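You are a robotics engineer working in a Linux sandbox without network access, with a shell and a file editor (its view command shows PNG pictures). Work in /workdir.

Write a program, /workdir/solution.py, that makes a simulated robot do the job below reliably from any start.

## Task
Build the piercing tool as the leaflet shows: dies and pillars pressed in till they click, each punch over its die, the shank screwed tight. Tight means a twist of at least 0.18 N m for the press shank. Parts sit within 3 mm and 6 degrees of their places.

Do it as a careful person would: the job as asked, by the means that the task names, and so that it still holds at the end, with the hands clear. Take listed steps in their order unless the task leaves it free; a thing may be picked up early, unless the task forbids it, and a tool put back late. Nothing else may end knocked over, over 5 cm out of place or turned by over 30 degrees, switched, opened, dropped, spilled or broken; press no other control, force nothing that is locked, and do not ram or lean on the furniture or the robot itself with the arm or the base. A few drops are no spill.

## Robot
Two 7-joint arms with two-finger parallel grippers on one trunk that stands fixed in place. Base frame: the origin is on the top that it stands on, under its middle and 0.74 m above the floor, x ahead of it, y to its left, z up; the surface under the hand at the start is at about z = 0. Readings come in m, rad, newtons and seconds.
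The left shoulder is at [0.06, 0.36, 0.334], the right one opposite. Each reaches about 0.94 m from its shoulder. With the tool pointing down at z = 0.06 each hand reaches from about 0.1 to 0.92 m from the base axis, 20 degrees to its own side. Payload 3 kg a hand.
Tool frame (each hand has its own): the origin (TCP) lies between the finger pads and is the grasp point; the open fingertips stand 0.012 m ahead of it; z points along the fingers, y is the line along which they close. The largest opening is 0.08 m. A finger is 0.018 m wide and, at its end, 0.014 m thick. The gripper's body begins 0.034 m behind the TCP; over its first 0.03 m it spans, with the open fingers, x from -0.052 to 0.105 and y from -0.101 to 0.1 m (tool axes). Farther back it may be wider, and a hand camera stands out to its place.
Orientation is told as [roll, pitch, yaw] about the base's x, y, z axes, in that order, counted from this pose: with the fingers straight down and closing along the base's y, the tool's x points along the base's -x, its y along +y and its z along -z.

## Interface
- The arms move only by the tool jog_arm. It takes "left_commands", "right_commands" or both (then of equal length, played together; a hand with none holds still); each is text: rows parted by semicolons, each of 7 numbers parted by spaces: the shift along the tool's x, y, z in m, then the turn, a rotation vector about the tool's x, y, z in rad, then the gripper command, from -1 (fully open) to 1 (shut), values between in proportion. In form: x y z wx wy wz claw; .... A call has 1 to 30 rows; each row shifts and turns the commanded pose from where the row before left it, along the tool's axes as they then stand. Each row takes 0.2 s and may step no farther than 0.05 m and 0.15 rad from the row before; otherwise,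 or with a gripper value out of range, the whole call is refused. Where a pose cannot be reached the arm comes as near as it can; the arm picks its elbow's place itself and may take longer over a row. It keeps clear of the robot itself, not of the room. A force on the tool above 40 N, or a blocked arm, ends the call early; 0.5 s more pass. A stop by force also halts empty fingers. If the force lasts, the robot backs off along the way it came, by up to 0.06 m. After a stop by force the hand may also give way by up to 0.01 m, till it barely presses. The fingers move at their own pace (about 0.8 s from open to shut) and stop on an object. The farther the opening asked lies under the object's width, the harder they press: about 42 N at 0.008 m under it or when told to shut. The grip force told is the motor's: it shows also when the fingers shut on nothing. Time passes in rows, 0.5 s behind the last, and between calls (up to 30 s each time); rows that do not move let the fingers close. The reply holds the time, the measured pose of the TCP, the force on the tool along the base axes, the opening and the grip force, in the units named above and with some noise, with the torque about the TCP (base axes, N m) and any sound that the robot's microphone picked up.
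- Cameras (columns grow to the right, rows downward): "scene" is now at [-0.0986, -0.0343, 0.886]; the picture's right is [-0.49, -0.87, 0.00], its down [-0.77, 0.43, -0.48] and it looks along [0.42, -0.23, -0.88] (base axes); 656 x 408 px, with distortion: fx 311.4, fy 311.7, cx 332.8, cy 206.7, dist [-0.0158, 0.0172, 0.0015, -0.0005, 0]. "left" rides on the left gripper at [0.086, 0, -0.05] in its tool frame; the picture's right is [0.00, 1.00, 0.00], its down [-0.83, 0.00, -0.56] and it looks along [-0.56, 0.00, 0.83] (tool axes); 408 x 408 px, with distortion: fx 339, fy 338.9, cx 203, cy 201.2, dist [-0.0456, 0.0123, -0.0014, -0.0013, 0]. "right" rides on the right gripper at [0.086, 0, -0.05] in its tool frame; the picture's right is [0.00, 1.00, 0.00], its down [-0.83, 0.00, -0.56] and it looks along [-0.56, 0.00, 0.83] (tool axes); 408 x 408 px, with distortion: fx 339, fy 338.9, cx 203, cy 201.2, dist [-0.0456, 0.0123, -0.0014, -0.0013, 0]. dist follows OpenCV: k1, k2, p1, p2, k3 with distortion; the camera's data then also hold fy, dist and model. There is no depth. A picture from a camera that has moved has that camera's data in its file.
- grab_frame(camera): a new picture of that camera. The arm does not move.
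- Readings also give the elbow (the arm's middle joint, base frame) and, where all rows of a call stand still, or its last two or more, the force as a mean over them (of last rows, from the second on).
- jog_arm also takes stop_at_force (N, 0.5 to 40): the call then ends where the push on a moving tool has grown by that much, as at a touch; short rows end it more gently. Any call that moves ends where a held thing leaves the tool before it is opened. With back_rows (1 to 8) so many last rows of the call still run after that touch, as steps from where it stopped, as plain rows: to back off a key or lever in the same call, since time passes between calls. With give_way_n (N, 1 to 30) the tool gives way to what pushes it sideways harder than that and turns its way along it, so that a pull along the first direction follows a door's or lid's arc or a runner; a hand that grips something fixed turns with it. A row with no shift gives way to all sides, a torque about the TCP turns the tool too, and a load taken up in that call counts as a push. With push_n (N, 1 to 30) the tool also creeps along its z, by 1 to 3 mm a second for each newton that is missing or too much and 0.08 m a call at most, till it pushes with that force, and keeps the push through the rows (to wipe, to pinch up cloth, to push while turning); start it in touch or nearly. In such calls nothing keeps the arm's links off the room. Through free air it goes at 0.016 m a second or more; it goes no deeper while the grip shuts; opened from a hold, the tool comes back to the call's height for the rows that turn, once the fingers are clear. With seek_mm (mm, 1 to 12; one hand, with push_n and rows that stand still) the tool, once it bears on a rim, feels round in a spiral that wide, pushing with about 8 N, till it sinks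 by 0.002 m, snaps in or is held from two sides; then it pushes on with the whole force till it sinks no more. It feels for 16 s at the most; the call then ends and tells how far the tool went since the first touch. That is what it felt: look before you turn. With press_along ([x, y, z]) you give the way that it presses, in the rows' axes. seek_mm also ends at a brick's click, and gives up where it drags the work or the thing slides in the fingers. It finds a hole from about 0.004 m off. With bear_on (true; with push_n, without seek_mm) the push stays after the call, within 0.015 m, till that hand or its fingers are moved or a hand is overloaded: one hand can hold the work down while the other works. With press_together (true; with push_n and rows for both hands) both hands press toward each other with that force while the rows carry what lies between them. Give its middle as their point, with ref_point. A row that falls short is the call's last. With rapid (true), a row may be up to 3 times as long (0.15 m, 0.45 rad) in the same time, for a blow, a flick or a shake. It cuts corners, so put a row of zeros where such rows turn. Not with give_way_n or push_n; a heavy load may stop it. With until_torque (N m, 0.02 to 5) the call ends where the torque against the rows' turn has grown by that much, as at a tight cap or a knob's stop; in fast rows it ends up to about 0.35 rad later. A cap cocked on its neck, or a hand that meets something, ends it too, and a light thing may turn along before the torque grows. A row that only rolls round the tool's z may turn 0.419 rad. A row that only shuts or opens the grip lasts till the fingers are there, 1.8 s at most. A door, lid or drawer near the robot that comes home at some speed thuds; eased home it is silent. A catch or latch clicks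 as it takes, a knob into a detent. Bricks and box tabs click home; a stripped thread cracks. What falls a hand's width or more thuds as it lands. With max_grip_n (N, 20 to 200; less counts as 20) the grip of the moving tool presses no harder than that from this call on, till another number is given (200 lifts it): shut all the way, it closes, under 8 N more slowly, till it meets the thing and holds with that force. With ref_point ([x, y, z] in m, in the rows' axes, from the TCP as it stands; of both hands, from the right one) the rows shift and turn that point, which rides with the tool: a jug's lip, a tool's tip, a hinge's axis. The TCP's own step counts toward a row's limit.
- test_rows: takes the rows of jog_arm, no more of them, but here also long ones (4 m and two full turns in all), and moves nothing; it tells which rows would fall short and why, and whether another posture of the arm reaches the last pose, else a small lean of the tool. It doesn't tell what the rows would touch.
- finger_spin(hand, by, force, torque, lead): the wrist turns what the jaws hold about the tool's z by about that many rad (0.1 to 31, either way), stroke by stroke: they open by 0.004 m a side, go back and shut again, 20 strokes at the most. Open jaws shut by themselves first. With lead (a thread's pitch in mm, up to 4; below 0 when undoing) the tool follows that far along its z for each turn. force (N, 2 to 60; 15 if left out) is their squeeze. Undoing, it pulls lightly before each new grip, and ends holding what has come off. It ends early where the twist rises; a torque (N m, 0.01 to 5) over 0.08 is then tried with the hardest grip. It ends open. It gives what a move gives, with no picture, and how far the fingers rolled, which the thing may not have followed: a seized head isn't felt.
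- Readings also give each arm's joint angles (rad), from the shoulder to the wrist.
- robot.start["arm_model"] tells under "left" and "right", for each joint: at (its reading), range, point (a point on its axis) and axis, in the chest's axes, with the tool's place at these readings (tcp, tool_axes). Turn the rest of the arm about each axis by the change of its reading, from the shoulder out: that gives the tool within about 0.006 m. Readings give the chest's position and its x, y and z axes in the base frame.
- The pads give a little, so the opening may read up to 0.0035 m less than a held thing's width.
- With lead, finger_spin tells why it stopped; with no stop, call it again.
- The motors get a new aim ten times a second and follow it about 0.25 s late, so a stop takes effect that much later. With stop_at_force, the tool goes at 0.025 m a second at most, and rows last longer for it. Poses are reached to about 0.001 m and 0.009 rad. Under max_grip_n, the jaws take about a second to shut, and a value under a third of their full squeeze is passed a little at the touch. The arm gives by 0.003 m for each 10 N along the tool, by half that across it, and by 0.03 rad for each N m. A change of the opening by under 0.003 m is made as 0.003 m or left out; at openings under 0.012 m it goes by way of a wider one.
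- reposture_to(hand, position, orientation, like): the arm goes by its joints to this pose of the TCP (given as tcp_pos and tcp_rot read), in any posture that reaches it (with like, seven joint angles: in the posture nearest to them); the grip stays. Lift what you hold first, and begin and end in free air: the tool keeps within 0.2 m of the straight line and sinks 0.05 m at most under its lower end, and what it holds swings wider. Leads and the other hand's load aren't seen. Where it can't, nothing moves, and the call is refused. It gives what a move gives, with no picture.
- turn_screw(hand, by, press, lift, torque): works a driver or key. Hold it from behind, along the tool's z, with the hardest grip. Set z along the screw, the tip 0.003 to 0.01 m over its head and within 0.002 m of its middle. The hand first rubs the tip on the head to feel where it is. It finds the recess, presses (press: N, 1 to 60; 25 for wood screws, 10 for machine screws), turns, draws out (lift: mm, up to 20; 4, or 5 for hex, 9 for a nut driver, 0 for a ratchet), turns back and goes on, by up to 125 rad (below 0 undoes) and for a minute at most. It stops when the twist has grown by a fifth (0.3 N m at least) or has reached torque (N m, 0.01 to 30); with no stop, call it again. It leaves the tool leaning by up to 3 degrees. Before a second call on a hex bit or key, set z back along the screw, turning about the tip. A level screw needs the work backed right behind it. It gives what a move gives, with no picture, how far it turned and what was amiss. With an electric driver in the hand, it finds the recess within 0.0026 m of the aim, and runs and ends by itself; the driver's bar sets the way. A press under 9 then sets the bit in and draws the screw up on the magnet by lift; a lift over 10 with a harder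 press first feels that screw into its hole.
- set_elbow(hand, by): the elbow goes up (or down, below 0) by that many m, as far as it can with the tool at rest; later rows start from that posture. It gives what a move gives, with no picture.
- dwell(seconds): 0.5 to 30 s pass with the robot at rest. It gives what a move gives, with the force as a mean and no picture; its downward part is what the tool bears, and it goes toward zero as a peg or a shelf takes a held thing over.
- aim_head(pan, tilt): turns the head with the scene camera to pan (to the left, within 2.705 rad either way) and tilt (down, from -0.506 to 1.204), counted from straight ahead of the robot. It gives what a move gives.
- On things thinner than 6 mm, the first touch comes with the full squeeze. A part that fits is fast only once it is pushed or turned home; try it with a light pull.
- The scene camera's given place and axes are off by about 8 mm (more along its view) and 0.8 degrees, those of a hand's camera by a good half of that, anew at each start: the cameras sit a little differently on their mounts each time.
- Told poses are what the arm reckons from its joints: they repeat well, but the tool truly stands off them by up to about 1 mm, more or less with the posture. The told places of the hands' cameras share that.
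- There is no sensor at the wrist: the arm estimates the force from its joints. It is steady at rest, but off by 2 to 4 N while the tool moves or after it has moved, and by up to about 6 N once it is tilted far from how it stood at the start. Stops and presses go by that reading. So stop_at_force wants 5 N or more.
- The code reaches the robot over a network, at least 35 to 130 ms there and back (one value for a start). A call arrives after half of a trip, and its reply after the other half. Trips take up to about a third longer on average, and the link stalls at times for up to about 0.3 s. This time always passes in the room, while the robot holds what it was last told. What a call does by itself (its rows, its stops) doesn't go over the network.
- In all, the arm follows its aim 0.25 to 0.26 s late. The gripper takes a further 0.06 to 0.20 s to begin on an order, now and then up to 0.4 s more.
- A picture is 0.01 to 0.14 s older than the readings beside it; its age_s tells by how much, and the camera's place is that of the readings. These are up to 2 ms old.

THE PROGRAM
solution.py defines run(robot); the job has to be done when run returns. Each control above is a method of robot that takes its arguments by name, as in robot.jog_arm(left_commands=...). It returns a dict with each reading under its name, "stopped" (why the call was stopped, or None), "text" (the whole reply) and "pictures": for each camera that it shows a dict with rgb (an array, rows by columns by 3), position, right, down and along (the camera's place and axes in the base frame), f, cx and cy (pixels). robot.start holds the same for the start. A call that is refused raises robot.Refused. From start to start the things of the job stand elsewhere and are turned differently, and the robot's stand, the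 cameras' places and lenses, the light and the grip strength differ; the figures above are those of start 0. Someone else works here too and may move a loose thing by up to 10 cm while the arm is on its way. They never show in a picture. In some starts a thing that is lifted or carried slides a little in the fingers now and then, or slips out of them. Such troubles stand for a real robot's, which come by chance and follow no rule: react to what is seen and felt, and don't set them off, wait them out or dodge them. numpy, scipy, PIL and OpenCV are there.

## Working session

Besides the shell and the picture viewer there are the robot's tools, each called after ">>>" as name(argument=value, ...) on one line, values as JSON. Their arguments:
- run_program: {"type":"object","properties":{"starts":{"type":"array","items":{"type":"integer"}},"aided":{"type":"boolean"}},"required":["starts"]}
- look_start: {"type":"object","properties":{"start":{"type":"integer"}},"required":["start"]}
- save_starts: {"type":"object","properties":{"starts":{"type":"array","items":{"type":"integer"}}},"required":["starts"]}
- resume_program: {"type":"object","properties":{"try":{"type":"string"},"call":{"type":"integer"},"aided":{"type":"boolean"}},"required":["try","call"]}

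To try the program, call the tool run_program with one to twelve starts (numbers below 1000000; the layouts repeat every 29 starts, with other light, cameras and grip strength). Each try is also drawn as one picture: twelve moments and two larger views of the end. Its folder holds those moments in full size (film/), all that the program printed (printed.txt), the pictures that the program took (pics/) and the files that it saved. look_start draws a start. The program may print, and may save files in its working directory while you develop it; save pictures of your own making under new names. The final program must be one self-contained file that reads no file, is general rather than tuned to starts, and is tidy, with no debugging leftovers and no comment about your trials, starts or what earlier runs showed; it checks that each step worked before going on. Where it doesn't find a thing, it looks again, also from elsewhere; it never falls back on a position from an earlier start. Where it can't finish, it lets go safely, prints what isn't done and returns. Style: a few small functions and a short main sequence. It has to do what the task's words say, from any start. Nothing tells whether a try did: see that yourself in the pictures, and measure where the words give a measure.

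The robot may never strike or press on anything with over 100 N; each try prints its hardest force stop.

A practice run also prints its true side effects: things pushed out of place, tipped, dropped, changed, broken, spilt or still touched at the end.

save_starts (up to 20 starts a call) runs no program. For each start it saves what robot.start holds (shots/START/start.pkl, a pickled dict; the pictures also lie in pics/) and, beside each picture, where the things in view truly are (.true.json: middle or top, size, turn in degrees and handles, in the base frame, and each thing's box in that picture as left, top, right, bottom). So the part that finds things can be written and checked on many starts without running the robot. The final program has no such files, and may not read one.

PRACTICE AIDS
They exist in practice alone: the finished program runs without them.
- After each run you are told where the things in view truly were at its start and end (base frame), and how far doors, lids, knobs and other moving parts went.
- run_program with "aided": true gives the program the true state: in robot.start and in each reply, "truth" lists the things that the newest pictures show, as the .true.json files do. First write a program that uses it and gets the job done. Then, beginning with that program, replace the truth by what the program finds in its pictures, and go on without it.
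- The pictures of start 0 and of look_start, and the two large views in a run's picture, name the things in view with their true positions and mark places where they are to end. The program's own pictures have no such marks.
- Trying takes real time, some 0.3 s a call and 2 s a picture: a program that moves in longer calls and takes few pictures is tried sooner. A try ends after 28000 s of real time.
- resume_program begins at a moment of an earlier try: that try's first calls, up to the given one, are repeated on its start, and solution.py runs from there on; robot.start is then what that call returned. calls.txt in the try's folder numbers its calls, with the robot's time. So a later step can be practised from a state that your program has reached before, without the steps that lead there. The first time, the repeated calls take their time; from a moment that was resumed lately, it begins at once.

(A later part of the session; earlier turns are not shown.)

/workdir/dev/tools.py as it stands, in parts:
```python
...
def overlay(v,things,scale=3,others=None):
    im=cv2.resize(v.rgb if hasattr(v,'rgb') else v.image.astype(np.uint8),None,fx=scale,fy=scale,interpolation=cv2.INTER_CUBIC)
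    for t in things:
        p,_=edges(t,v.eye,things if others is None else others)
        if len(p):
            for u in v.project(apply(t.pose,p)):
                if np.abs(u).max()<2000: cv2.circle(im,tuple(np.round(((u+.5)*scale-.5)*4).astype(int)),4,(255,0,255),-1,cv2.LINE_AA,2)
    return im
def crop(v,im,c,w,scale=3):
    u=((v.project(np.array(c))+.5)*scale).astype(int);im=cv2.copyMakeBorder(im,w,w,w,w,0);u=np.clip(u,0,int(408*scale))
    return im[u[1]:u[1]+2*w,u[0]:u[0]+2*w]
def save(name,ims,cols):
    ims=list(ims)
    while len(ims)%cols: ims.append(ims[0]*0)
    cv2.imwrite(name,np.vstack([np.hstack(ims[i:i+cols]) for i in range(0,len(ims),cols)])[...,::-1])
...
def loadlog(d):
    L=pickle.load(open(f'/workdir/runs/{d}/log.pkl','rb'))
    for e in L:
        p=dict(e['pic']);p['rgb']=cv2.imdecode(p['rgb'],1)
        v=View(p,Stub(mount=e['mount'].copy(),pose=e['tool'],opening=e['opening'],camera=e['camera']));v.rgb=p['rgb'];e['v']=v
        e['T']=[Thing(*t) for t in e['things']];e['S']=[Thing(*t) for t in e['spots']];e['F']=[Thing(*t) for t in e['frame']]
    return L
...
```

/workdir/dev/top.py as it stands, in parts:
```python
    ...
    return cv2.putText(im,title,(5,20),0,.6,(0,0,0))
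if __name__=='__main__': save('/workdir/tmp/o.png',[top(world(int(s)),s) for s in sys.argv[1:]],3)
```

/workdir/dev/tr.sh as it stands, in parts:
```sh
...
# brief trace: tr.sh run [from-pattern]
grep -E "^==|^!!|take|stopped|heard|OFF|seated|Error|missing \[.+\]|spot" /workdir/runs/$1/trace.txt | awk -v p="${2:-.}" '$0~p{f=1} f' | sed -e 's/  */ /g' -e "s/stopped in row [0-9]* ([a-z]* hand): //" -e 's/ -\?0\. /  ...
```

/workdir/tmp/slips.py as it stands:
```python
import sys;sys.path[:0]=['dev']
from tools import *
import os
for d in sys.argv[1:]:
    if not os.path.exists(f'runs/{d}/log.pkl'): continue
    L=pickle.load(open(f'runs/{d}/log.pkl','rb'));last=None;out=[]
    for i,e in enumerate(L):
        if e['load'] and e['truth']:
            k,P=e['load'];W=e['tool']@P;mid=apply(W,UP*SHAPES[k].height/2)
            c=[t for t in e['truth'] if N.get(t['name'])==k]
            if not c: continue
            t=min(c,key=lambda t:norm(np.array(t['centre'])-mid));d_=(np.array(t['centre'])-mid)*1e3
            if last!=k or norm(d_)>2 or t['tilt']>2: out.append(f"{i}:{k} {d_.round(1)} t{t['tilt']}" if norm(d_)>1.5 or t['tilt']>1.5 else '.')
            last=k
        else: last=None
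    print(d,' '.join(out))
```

```bash
cd /workdir
awk '/== large die/{f=1} f' runs/020_start11/trace.txt | grep -A14 "take " | head -18 | cut -c1-190 | sed -e 's/  */ /g'; awk '/== pillar -52/{f=1} /== collar -52/{f=0} f' runs/020_start13/trace.txt | grep -v "rep " | cut -c1-150 | sed -e 's/  */ /g' -e "s/stopped in row [0-9]* ([a-z]* hand): //" | awk '/jog/&&!/stopped/&&n++%3{next} 1'
```

```text
 take right large die [ 509. -318.6 0. ] slant 0.25 cost 1.4+1.8
 #73 jog r t139 [ 377.2 -135.3 149.9] F [-0.2 0.4 -2.6] w38.1 sl0.27 
 #74 rep r t140 [ 450.1 -134.6 188.7] F [-1.5 0.3 -2.1] w38.1 sl0.52 
 #75 rep r t142 [ 509.1 -319.1 145.3] F [-2.1 -0.2 -0.1] w38.1 sl0.66 
 spot v18 large die 0.73 [-0.2 -0.6 0. 0. -0. 0. ]
 #78 jog r t146 [ 508.4 -319.8 44.5] F [-3.1 0.4 0.2] w38.1 sl0.67 
 spot v19 large die 0.63 [-0.8 0. 0. 0. 0. 0. ]
 #81 jog r t149 [ 508.1 -320.1 21.7] F [-1.2 -0.7 1.9] w38.1 sl0.68 
 #82 jog r t150 [ 508.1 -319.9 21.5] F [-1.2 -0.7 2. ] w22.4 sl0.68 
 #83 jog r t152 [ 507.3 -319.6 45.7] F [-1. -0.7 0.3] w0.0 foot [ 507.2 -319.6 24.2] sl0.66 {'stopped': 'stopped in row 5 (right hand): the held thing left the tool'}
 #84 jog r t155 [ 507.1 -319.9 145.3] F [-1.9 -1.7 -0.7] w0.0 foot [ 507. -319.9 123.8] sl0.65 
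!! #84 the large die slipped out
large die: the large die slipped out
 #85 jog l t156 [-237.5 792.2 521. ] F [ 0. -0.8 -0.6] w79.9 sl0.82 
 #86 jog r t156 [ 507.3 -320. 145.1] F [-2. -1.5 -0.5] w0.0 sl0.65 
--
 take right large die [ 499.4 -301.3 0. ] slant 0.25 cost 1.3+1.7
 #90 jog r t163 [ 549.4 -319.7 309. ] F [-2.5 -1.1 -0.3] w38.1 sl1.24 
== pillar -52 call 169 cpu47
 #170 jog l t329 [-414.6 583.9 521. ] F [-1.5 0. -0.4] w25.6 sl0.18 
 cal ['punch plate'] dict_values([array([-0.6, 4.7, 4.9, 9. , -3.6, -3.8])]) [0.7 0.66 0.71 0.61 0.63 0.63]
 take right pillar [528. 372.2 5. ] slant -0.50 cost 2.7+0.1
 spot v32 pillar 0.59 [-0.6 0.3 0. 0. 0. 0. ]
 #195 jog r t372 [526.9 371.7 124.9] F [-0.1 1.7 0.2] w30.0 sl0.44 
 spot v33 pillar 0.55 [-0.4 -0.1 0. 0. 0. 0. ]
 #200 jog r t378 [526.7 371.5 115.5] F [ 0.6 2.2 -2.2] w14.8 foot [526.8 371.9 29. ] sl0.43 
 spot v34 pillar 0.62 [-0.2 -0.3 -0.1 11.1 -6.5 0. ]
 spot v34 pillar 0.64 [-1.5 -0.3 1. 10.6 25. 0. ]
 spot v34 pillar 0.66 [-1.2 -0.3 1. 11.5 0.9 0. ]
 spot v34 shoe 0.37 [-0.2 0.1 -0. 0. 0. -6.2]
 spot v35 pillar 0.69 [-0.1 -0.3 0.7 10.3 0.4 0. ]
 spot v35 pillar 0.79 [ -1.3 -0.3 -1.4 11. -23.5 0. ]
 spot v35 pillar 0.79 [ -1.6 -0.3 -1.3 10.7 -25.5 0. ]
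 spot v35 shoe 0.69 [-0.1 0.6 0.3 0. 0. 1.1]
 #209 jog r t394 [279. 385.1 110.8] F [ 1.4 -0.6 0.5] w14.8 foot [278.3 383.9 24.3] sl0.62 
 #210 jog r t397 [279.2 384.7 106.5] F [ 1. -1.2 3.5] w14.8 foot [278.3 384. 20. ] sl0.62 {'stopped': 'force'}
 #213 jog r t400 [279.7 384.9 106.4] F [ 0.7 -2. 5.9] w14.8 foot [279.1 384.2 19.9] sl0.62 
 #215 jog r t403 [279.6 385.2 106.3] F [ 2.6 -0.2 1.6] w14.8 foot [279.3 384.7 19.8] sl0.62 {'stopped': 'force'}
 #217 jog r t405 [278.7 384.7 106.2] F [ 1.1 -0.6 6.3] w14.8 foot [277.8 384.5 19.7] sl0.70 
 #220 jog r t409 [278.3 384.7 125.1] F [ 0.3 -0.7 -1.2] w14.8 foot [277.7 383.8 38.6] sl0.63 
 spot v36 pillar 0.73 [ 0.1 -0.3 1.3 2.8 -3.5 0. ]
 spot v36 pillar 0.77 [ -1.8 -0.2 -0.6 3.6 -11.2 0. ]
 spot v36 pillar 0.82 [ -1.4 -0.2 -0.7 3.6 -22.8 0. ]
 spot v36 shoe 0.70 [ 0.1 -0.4 0.1 0. 0. -0.6]
 #224 jog r t415 [278.6 384.7 106.3] F [ 0.9 -1.1 3.6] w14.8 foot [278.5 384.6 19.8] sl0.64 {'stopped': 'force'}
 #226 jog r t418 [279.6 384.9 105.9] F [ 0.8 -0.7 5. ] w14.8 foot [279. 385. 19.4] sl0.69 
 #229 jog r t421 [279. 385.1 106.3] F [1.7 0.3 2.3] w14.8 foot [278.9 384.7 19.8] sl0.64 {'stopped': 'force'}
 #230 jog r t422 [279.5 384.7 106.2] F [ 2.6 -0.3 7.1] w14.8 foot [279.5 384.5 19.7] sl0.56 
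 #233 jog r t425 [279.1 385. 106.2] F [ 2.8 -0.9 5.5] w14.8 foot [279.1 384.8 19.7] sl0.64 
 spot v37 pillar 0.76 [ 0. -0.3 1.2 -5.9 -3.7 0. ]
 spot v37 pillar 0.81 [ -1.4 -0.3 -0.9 -5.5 -26.2 0. ]
 spot v37 pillar 0.74 [-2.2 -0.3 -0.6 -6.1 -0.3 0. ]
 spot v37 shoe 0.68 [-0. 0.1 0.2 -0. -0. -0. ]
 #238 jog r t433 [280. 384.7 106.2] F [ 0.6 -1.4 3.7] w14.8 foot [280. 384.5 19.7] sl0.64 {'stopped': 'force'}
 #239 jog r t434 [280.7 384.3 106.1] F [1.9 0.3 6.3] w14.8 foot [280.8 384.1 19.6] sl0.56 
 #242 jog r t437 [280.4 384.6 106. ] F [1.3 0.7 4.9] w14.8 foot [280.7 384.8 19.5] sl0.65 
 #243 jog r t439 [281. 384.7 106. ] F [2.7 1.2 0.9] w14.8 foot [281.4 384.9 19.5] sl0.65 {'stopped': 'force'}
 #246 jog r t442 [280.3 384.8 105.9] F [2.6 0.1 6.1] w14.8 foot [280.6 384.8 19.4] sl0.64 
 spot v38 pillar 0.73 [ 0.1 -0.2 1.1 -11.7 -2.1 0. ]
 spot v38 pillar 0.78 [ -2.1 -0.2 -0.7 -11.6 -29.2 0. ]
 spot v38 pillar 0.78 [ -2.4 -0.2 -0.6 -11.3 -29.5 0. ]
 spot v38 shoe 0.68 [-0. -0.1 0. 0. 0. -0. ]
 #251 jog r t448 [278.2 385.6 111. ] F [ 2.5 -0.8 0.6] w14.8 foot [278.6 385.7 24.5] sl0.65 
 #252 jog r t451 [278.2 385.5 106.1] F [ 1.5 -2. 2.8] w14.8 foot [278.6 385.6 19.6] sl0.65 {'stopped': 'force'}
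 #255 jog r t454 [278.5 385.5 106. ] F [ 1.5 -1.3 6.5] w14.8 foot [278.8 386.1 19.5] sl0.65 
 #257 jog r t457 [278.1 385.6 106. ] F [ 2.6 -0.8 2.8] w14.8 foot [278.4 386.2 19.5] sl0.65 {'stopped': 'force'}
 #259 jog r t459 [277.8 385.5 105.9] F [0.9 0.6 7.3] w14.8 foot [278.1 386.3 19.4] sl0.69 
 #262 jog r t463 [277. 385.5 125.1] F [ 2.7 1.2 -0.3] w14.8 foot [277.3 385.9 38.6] sl0.66 
 spot v39 pillar 0.75 [ 0.3 -0.3 1.1 -11.4 -0.5 0. ]
 spot v39 pillar 0.79 [ -0.6 -0.2 -1.3 -9.1 -30.1 0. ]
 spot v39 pillar 0.71 [ -1.7 -0.3 -0.9 -10.2 -0.1 0. ]
 spot v39 shoe 0.68 [-0.1 -0.1 0.1 0. 0. 0.6]
 #266 jog r t469 [280.4 384. 106. ] F [ 0.5 -2.3 3.8] w14.8 foot [280.6 384.3 19.5] sl0.65 {'stopped': 'force'}
 #268 jog r t472 [280.2 383.5 105.9] F [-0.3 1.6 5.6] w14.8 foot [280.6 384.4 19.4] sl0.69 
 #271 jog r t475 [280.2 384.2 106. ] F [1.5 0.1 1.1] w14.8 foot [280.6 384.8 19.5] sl0.65 {'stopped': 'force'}
 #272 jog r t476 [280.2 383.6 105.9] F [2.2 1. 7.5] w14.8 foot [280.4 384.5 19.4] sl0.59 
 #275 jog r t479 [280.2 384.3 105.9] F [ 2. -1.3 4.7] w14.8 foot [280.1 385.2 19.4] sl0.65 
 spot v40 pillar 0.73 [ -0.8 -0.2 -0.7 -12.6 -10.4 -0. ]
 spot v40 pillar 0.77 [ -1.7 -0.2 -0.2 -13.3 -23.4 0. ]
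 spot v40 pillar 0.76 [ -2.4 -0.2 0.1 -11.9 -25. 0. ]
 spot v40 shoe 0.68 [-0.1 0.2 0.3 0. 0. -0.1]
 spot v41 pillar 0.72 [ -0. -0.2 0.5 -13. -4.7 0. ]
 spot v41 pillar 0.76 [ -1.9 -0.2 -1.4 -11.8 -28.4 0. ]
 spot v41 pillar 0.76 [ -2.3 -0.1 -1.2 -10.8 -35.4 0. ]
 spot v41 shoe 0.67 [0.2 0.2 0.1 0. 0. 0.1]
 #282 jog r t487 [277.3 385.1 110.8] F [1.3 0. 0.7] w14.8 foot [278.2 385.2 24.3] sl0.66 
 #283 jog r t490 [277.7 385.7 106. ] F [1.2 0.9 2.3] w14.8 foot [278.6 385.8 19.5] sl0.65 {'stopped': 'force'}
 #286 jog r t493 [277.5 385.5 105.7] F [1.7 0.1 5.3] w14.8 foot [278.2 386. 19.2] sl0.66 
 #288 jog r t496 [277.7 385.8 105.8] F [ 1.9 -0.1 2. ] w14.8 foot [278.5 386.4 19.3] sl0.66 {'stopped': 'force'}
 #290 jog r t498 [277. 384.6 105.7] F [2.1 0.6 5. ] w14.8 foot [277.9 385.6 19.2] sl0.69 
 #293 jog r t502 [277.3 385.1 125. ] F [ 0.3 -0.7 1.3] w14.8 foot [278.2 385.6 38.5] sl0.67 
 spot v42 pillar 0.72 [ 0.1 -0.3 0.7 -10.4 -1.3 0. ]
 spot v42 pillar 0.77 [ -1.1 -0.2 -1.6 -8.9 -29.3 0. ]
 spot v42 pillar 0.77 [ -1.3 -0.2 -1.5 -8.5 -31.5 0. ]
 spot v42 shoe 0.68 [-0.1 0.1 0.1 0. 0. 0.1]
 #297 jog r t509 [277.6 383.5 105.8] F [ 1.1 -0.2 4.4] w14.8 foot [277.8 383.8 19.3] sl0.66 {'stopped': 'force'}
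 #299 jog r t511 [278. 383.6 105.7] F [0.2 0. 6.5] w14.8 foot [278.3 384.3 19.2] sl0.69 
 #302 jog r t515 [278.3 384. 105.7] F [ 1.4 -1.1 1.7] w14.8 foot [278.7 384.7 19.2] sl0.65 {'stopped': 'force'}
 #303 jog r t516 [278. 383.2 105.4] F [ 0.1 -1.8 3.9] w14.8 foot [278.3 384.2 18.9] sl0.60 
 #306 jog r t519 [277.9 383.3 105.4] F [ 1.2 -0.7 6.7] w14.8 foot [278. 383.9 18.9] sl0.65 
 #307 jog r t521 [277.9 383.5 105.4] F [1.3 0.6 2.6] w14.8 foot [278.3 384.2 18.9] sl0.66 {'stopped': 'force'}
 #310 jog r t524 [278. 383. 105.3] F [ 0.8 -1.1 6.3] w14.8 foot [278.4 383.8 18.8] sl0.66 
 spot v43 pillar 0.72 [ 0.2 -0.3 1.5 2.1 -3.4 0. ]
 spot v43 pillar 0.80 [ -1.4 -0.3 -0.6 1.8 -21.6 0. ]
 spot v43 pillar 0.80 [ -1.5 -0.3 -0.6 1.7 -19.8 -0. ]
 spot v43 shoe 0.70 [-0. -0.3 0.1 0. 0. -0.2]
 #315 jog r t530 [278.4 384.3 125.3] F [ 1.1 -0.6 -0.5] w14.8 foot [278.2 383.8 38.8] sl0.65 
 spot v44 pillar 0.75 [ 0.1 -0.3 1.2 2.1 -4.9 -0. ]
 spot v44 pillar 0.82 [ -1.4 -0.3 -0.9 2.3 -23.9 0. ]
 spot v44 pillar 0.82 [ -1.2 -0.3 -1. 2.3 -26.7 0. ]
 spot v44 shoe 0.68 [0.1 0.3 0.1 0. 0. 0.1]
 #319 jog r t537 [279.3 384.8 105.4] F [ 0.3 -0.7 2.1] w14.8 foot [279.1 384.3 18.9] sl0.63 {'stopped': 'force'}
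 #321 jog r t539 [279.8 384.7 105.3] F [ 1.4 -0.9 6.2] w14.8 foot [279.8 384.5 18.8] sl0.67 
 #324 jog r t543 [279.7 385. 105.3] F [ 3.2 -0.6 0.1] w14.8 foot [280. 385. 18.8] sl0.64 {'stopped': 'force'}
 #325 jog r t544 [279.5 384.6 105.2] F [1.9 0.9 6.4] w14.8 foot [279.7 384.5 18.7] sl0.56 
 #328 jog r t546 [279.4 385.1 105.1] F [0.2 1.1 6.4] w14.8 foot [279.4 384.9 18.6] sl0.64 
!! #329 the pillar won't go in
pillar: the pillar won't go in
 #331 jog r t552 [278.8 384.6 208.7] F [ 1.7 -1.2 -0.4] w14.8 foot [278.7 384.3 122.2] sl0.64 
 >> set_down #331
 spot v45 pillar 0.70 [ -0.6 -0.2 -0.3 -8. -10.1 0. ]
 spot v45 pillar 0.71 [ -0.9 -0.3 -0.1 -9.3 -22.2 0. ]
 spot v45 pillar 0.70 [ -0.9 -0.3 -0.1 -9.4 -22.3 0. ]
 #337 jog r t565 [159.3 200.7 100. ] F [0.7 0.8 2.8] w14.8 foot [159.1 200.8 13.5] sl0.84 {'stopped': 'force'}
 #340 jog r t568 [159.7 200.3 145.7] F [ 0.2 -0.2 1.1] w23.8 sl0.82 
 take right pillar [160. 200. 0.] slant -0.25 cost 1.7+1.3
 spot v46 pillar 0.50 [1.9 2.3 0. 0. 0. 0. ]
 spot v47 pillar 0.44 [ 0.1 -0.2 0. 0. 0. 0. ]
 #348 jog r t582 [157.1 201. 86.3] F [ 0.8 -2.7 0.2] w29.8 sl0.77 
 #351 jog r t587 [157.2 200.4 209.4] F [ 0.2 0.6 -1.4] w15.2 foot [157.7 200.2 123.1] sl0.77 
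 spot v48 pillar 0.74 [ 0. 0.3 -0.1 -0.3 -4.8 0. ]
 spot v48 pillar 0.74 [ 0.4 0.3 -0.3 -0.2 -9.3 0. ]
 spot v48 pillar 0.74 [ 0.3 0.3 -0.2 -0.2 -9.1 0. ]
 spot v48 shoe 0.56 [ 0. -0.2 -0. 0. 0. 3.5]
 spot v49 pillar 0.73 [-0. 0.3 -0.1 0.4 -4.5 0. ]
 spot v49 pillar 0.73 [ 0.3 0.3 -0.2 0.4 -8.2 0. ]
 spot v49 pillar 0.73 [ 0.3 0.3 -0.2 0.5 -8.3 0. ]
 spot v49 shoe 0.61 [-0. 0.1 -0. 0. 0. -3.4]
 #361 jog r t605 [277.3 385.2 94.7] F [ 3. -0.5 0.2] w15.2 foot [277.6 384.7 8.4] sl0.66 
 #364 jog r t609 [277.3 385.5 114.7] F [-0.2 2.5 -0.1] w24.4 sl0.70 
 >> press #365
 #369 jog r t616 [277. 385.2 124.5] F [1.7 1.7 0.6] w0.0 sl0.36 
 #370 jog r t621 [277.6 385.7 111.3] F [0. 1.6 2.3] w0.0 sl0.34 {'stopped': 'force'}
 #373 jog r t623 [276.7 386.4 111.1] F [ 1. 0.5 19.2] w0.0 sl0.35 
== pillar 52 call 375 cpu71
 #376 jog l t626 [-414.5 584.1 520.9] F [ 0.5 0. -1.2] w25.6 sl0.28 
 take left pillar [564.8 408.8 5. ] slant -0.50 cost 2.8+2.5
 spot v50 pillar 0.61 [ 0.5 -0.4 0. 0. 0. 0. ]
 #387 jog l t650 [563.8 409.2 126. ] F [ 0.5 -1.2 -2. ] w29.6 sl0.91 
 spot v51 pillar 0.50 [-0.5 0.2 0. 0. 0. 0. ]
 #392 jog l t656 [564.6 408.8 116.3] F [ 0.4 -0.4 -3.4] w15.2 foot [564.4 408. 28.8] sl0.91 
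 spot v52 pillar 0.47 [ 0.1 -0.3 -0. 5.3 -8.7 0. ]
 spot v52 pillar 0.55 [ 3.3 -0.5 -1.5 3.5 -55.1 0. ]
 spot v52 pillar 0.50 [ -4.7 0. 2.2 1.8 -69.5 0. ]
 spot v52 shoe 0.22 [ 2.8 -0.8 0. 0. 0. 0.6]
 >> follow_tool #397
 spot v53 shoe 0.41 [-1.7 -0.2 0. 0. 0. 0.6]
!! #401 the shoe is not where it was
pillar: the shoe is not where it was
 >> set_down #402
 spot v54 pillar 0.41 [ -1.1 -0.2 -0.8 2.8 -13.9 0. ]
 spot v54 pillar 0.41 [ -0.5 -0.3 -1.2 2.5 -25.5 -0. ]
 spot v54 pillar 0.52 [ 0.1 -0.2 0.8 4.2 -46.1 0. ]
 #406 jog l t684 [480.7 520.6 94.2] F [-0.6 0.3 -0.8] w15.2 foot [480.3 519.7 5.9] sl0.70 
 #409 jog l t689 [480.6 521.4 107.8] F [-0.2 0.2 -1. ] w24.4 sl0.70 
 take left pillar [480. 520. 0.] slant -0.50 cost 2.6+2.6
 #412 jog l t694 [480.5 521.3 145. ] F [-0.9 0.4 -0.8] w30.4 sl0.70 
 spot v55 pillar 0.61 [-1.1 -0.7 0. 0. 0. 0. ]
 spot v56 pillar 0.53 [-1.1 0.4 0. 0. 0. 0. ]
 #420 jog l t704 [482. 521. 86.9] F [ 2. -0.6 0.4] w15.4 sl0.40 
 spot v57 pillar 0.61 [ -0.5 -0.2 0.4 6.1 -12.1 0. ]
 spot v57 pillar 0.59 [ 0.5 -0.2 -0.1 6.3 -28.3 0. ]
 spot v57 pillar 0.60 [ 0.7 -0.2 -0.2 7.1 -31.4 0. ]
 spot v57 shoe 0.46 [ 0.7 -0.4 0.2 0. -0. 2.8]
 #427 jog l t718 [226.5 295.6 126. ] F [ 2.1 -1. -1.2] w15.4 foot [227.1 294.6 39.1] sl0.03 
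 spot v58 pillar 0.49 [ -0.5 -0.4 0.2 0.9 -11.9 0. ]
 spot v58 pillar 0.54 [ -1. -0.4 0.4 1.9 -36.8 0. ]
 spot v58 pillar 0.54 [ -0.9 -0.4 0.4 2. -37.4 0. ]
 spot v58 shoe 0.72 [ 0.3 -0.2 -0.1 0. 0. 2.7]
 #432 jog l t727 [226.5 295.2 93.5] F [ 1. 0. -0.3] w24.4 foot [227.7 294.4 6.6] sl0.01 
 >> press #434
 #443 jog r t751 [225.4 295.6 123.9] F [1.3 1.6 0.8] w0.0 sl0.82 
 #444 jog r t755 [225.4 296.3 111.6] F [1.1 0.9 1.4] w0.0 sl0.80 {'stopped': 'force'}
 #447 jog r t757 [226.3 297.3 111.1] F [ 2.2 -0.2 20.4] w0.0 sl0.80 
 #448 jog r t758 [225.9 296.2 110.2] F [2.1 0.3 0.7] w0.0 sl0.80 {'stopped': 'the force on the tool passed its limit
```

```bash
cd /workdir; cat > tmp/v1.py <<'E'
import sys;sys.path[:0]=['dev']
from tools import *
ims=[]
def add(d,ids,c=None,plain=False,scale=4,w=160):
    L=loadlog(d)
    for i in ids:
        e=L[i];v=e['v'];im=overlay(v,[] if plain else e['S'][-1:],scale)
        im=crop(v,im,e['S'][-1].middle if c is None else c,w,scale)
        ims.append(cv2.putText(np.ascontiguousarray(im),d[4:]+' '+str(i),(3,16),0,.6,(255,255,0),2))
if __name__=='__main__':
  add('020_start47',[18]);add('020_start47',[18],plain=True)
  add('020_start11',[21,22],plain=True)
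  add('020_start25',[22,23],plain=True);add('020_start25',[25,26],plain=True)
  save('tmp/o.png',ims,4)
E
python3 tmp/v1.py; grep -n "spot v2[0-9] " runs/020_start25/trace.txt | head -20
```

```text
63:   spot v20 large die 0.42 [ 1.3 -0.3  1.7  1.4  4.4  0. ]
64:   spot v20 large die 0.83 [ -0.7   0.    4.6  -0.4 -13.5   0. ]
65:   spot v20 large die 0.83 [ -0.7   0.    4.6  -0.4 -13.3   0. ]
66:   spot v20 shoe 0.65 [-0.3  0.3 -0.4  0.   0.   3. ]
68:   spot v21 large die 0.77 [ 0.1  0.  -0.1 -1.1  0.6  0. ]
69:   spot v21 large die 0.77 [ 0.2  0.  -0.1 -1.2  1.   0. ]
70:   spot v21 large die 0.77 [ 0.2  0.  -0.1 -1.3  0.9  0. ]
71:   spot v21 shoe 0.67 [ 0.1  0.2 -0.7  0.   0.  -0.3]
110:   spot v22 small die 0.72 [-0.2  0.9  0.   0.   0.   0. ]
112:   spot v23 small die 0.64 [-1.7  0.1  0.   0.   0.   0. ]
130:   spot v25 small die 0.76 [0.7 0.5 0.  0.  0.  0. ]
132:   spot v26 small die 0.58 [-1.9  0.1  0.   0.   0.   0. ]
140:   spot v27 small die 0.59 [ 0.6  0.1  1.  -0.7  7.3  0. ]
141:   spot v27 small die 0.65 [ 0.3  0.1  1.3 -0.3 38.2  0. ]
142:   spot v27 small die 0.66 [-2.7 -0.   4.4  0.1 38.8  0. ]
143:   spot v27 shoe 0.68 [ 0.1 -0.7 -0.3  0.   0.   1.7]
145:   spot v28 small die 0.59 [ 0.6  0.   1.  -0.1  7.9  0. ]
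146:   spot v28 small die 0.72 [ 0.2  0.1  1.4 -0.8 55.   0. ]
147:   spot v28 small die 0.72 [ 0.2  0.1  1.3 -0.9 54.2  0. ]
148:   spot v28 shoe 0.77 [-0.1  0.2 -0.3  0.   0.  -2. ]
```

View /workdir/tmp/o.png

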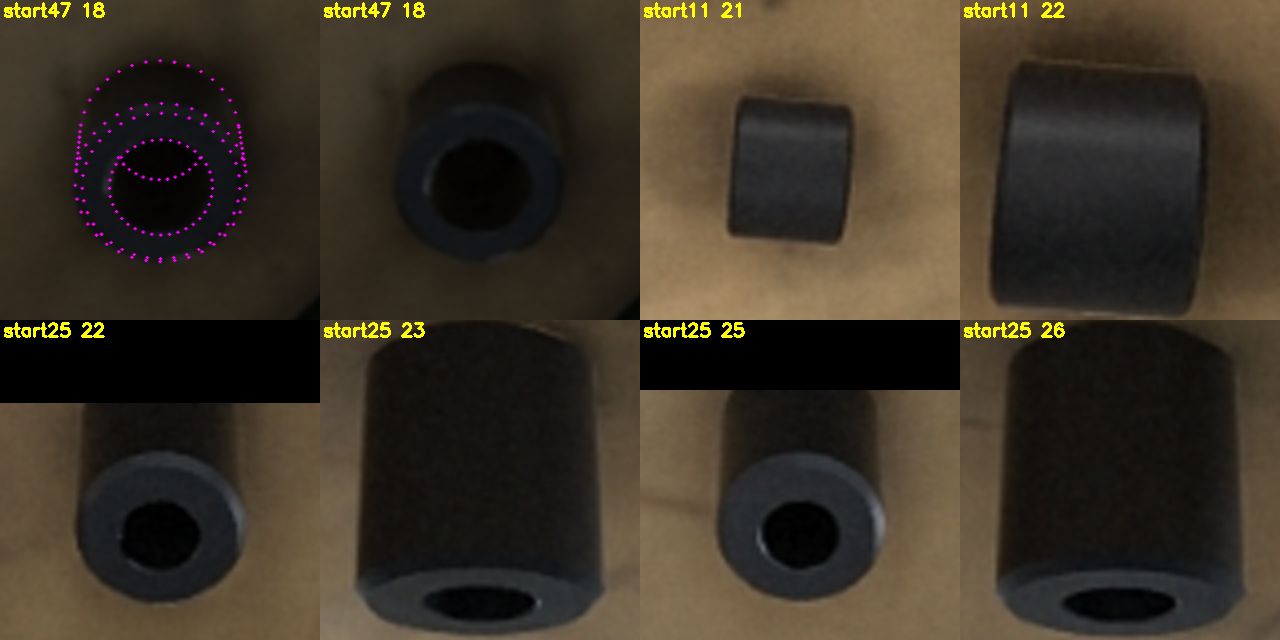

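```bash
cd /workdir && wc -l src/*.py && ls runs | tail -30
```

```text
  193 src/10_shapes.py
  216 src/20_vision.py
   88 src/25_finding.py
  159 src/30_arm.py
  143 src/40_rig.py
  148 src/50_planning.py
  130 src/60_looking.py
  225 src/70_handling.py
  115 src/80_job.py
 1417 total
008_start9
009_start9
010_start1
010_start17
010_start8
011_start1
011_start17
011_start8
012_start17
013_start1
013_start17
013_start8
014_start17
015_start23
016_start23
017_start8
018_start30
018_start37
018_start52
018_start56
019_start12
019_start25
019_start27
019_start6
020_start11
020_start13
020_start25
020_start28
020_start47
020_start6
```

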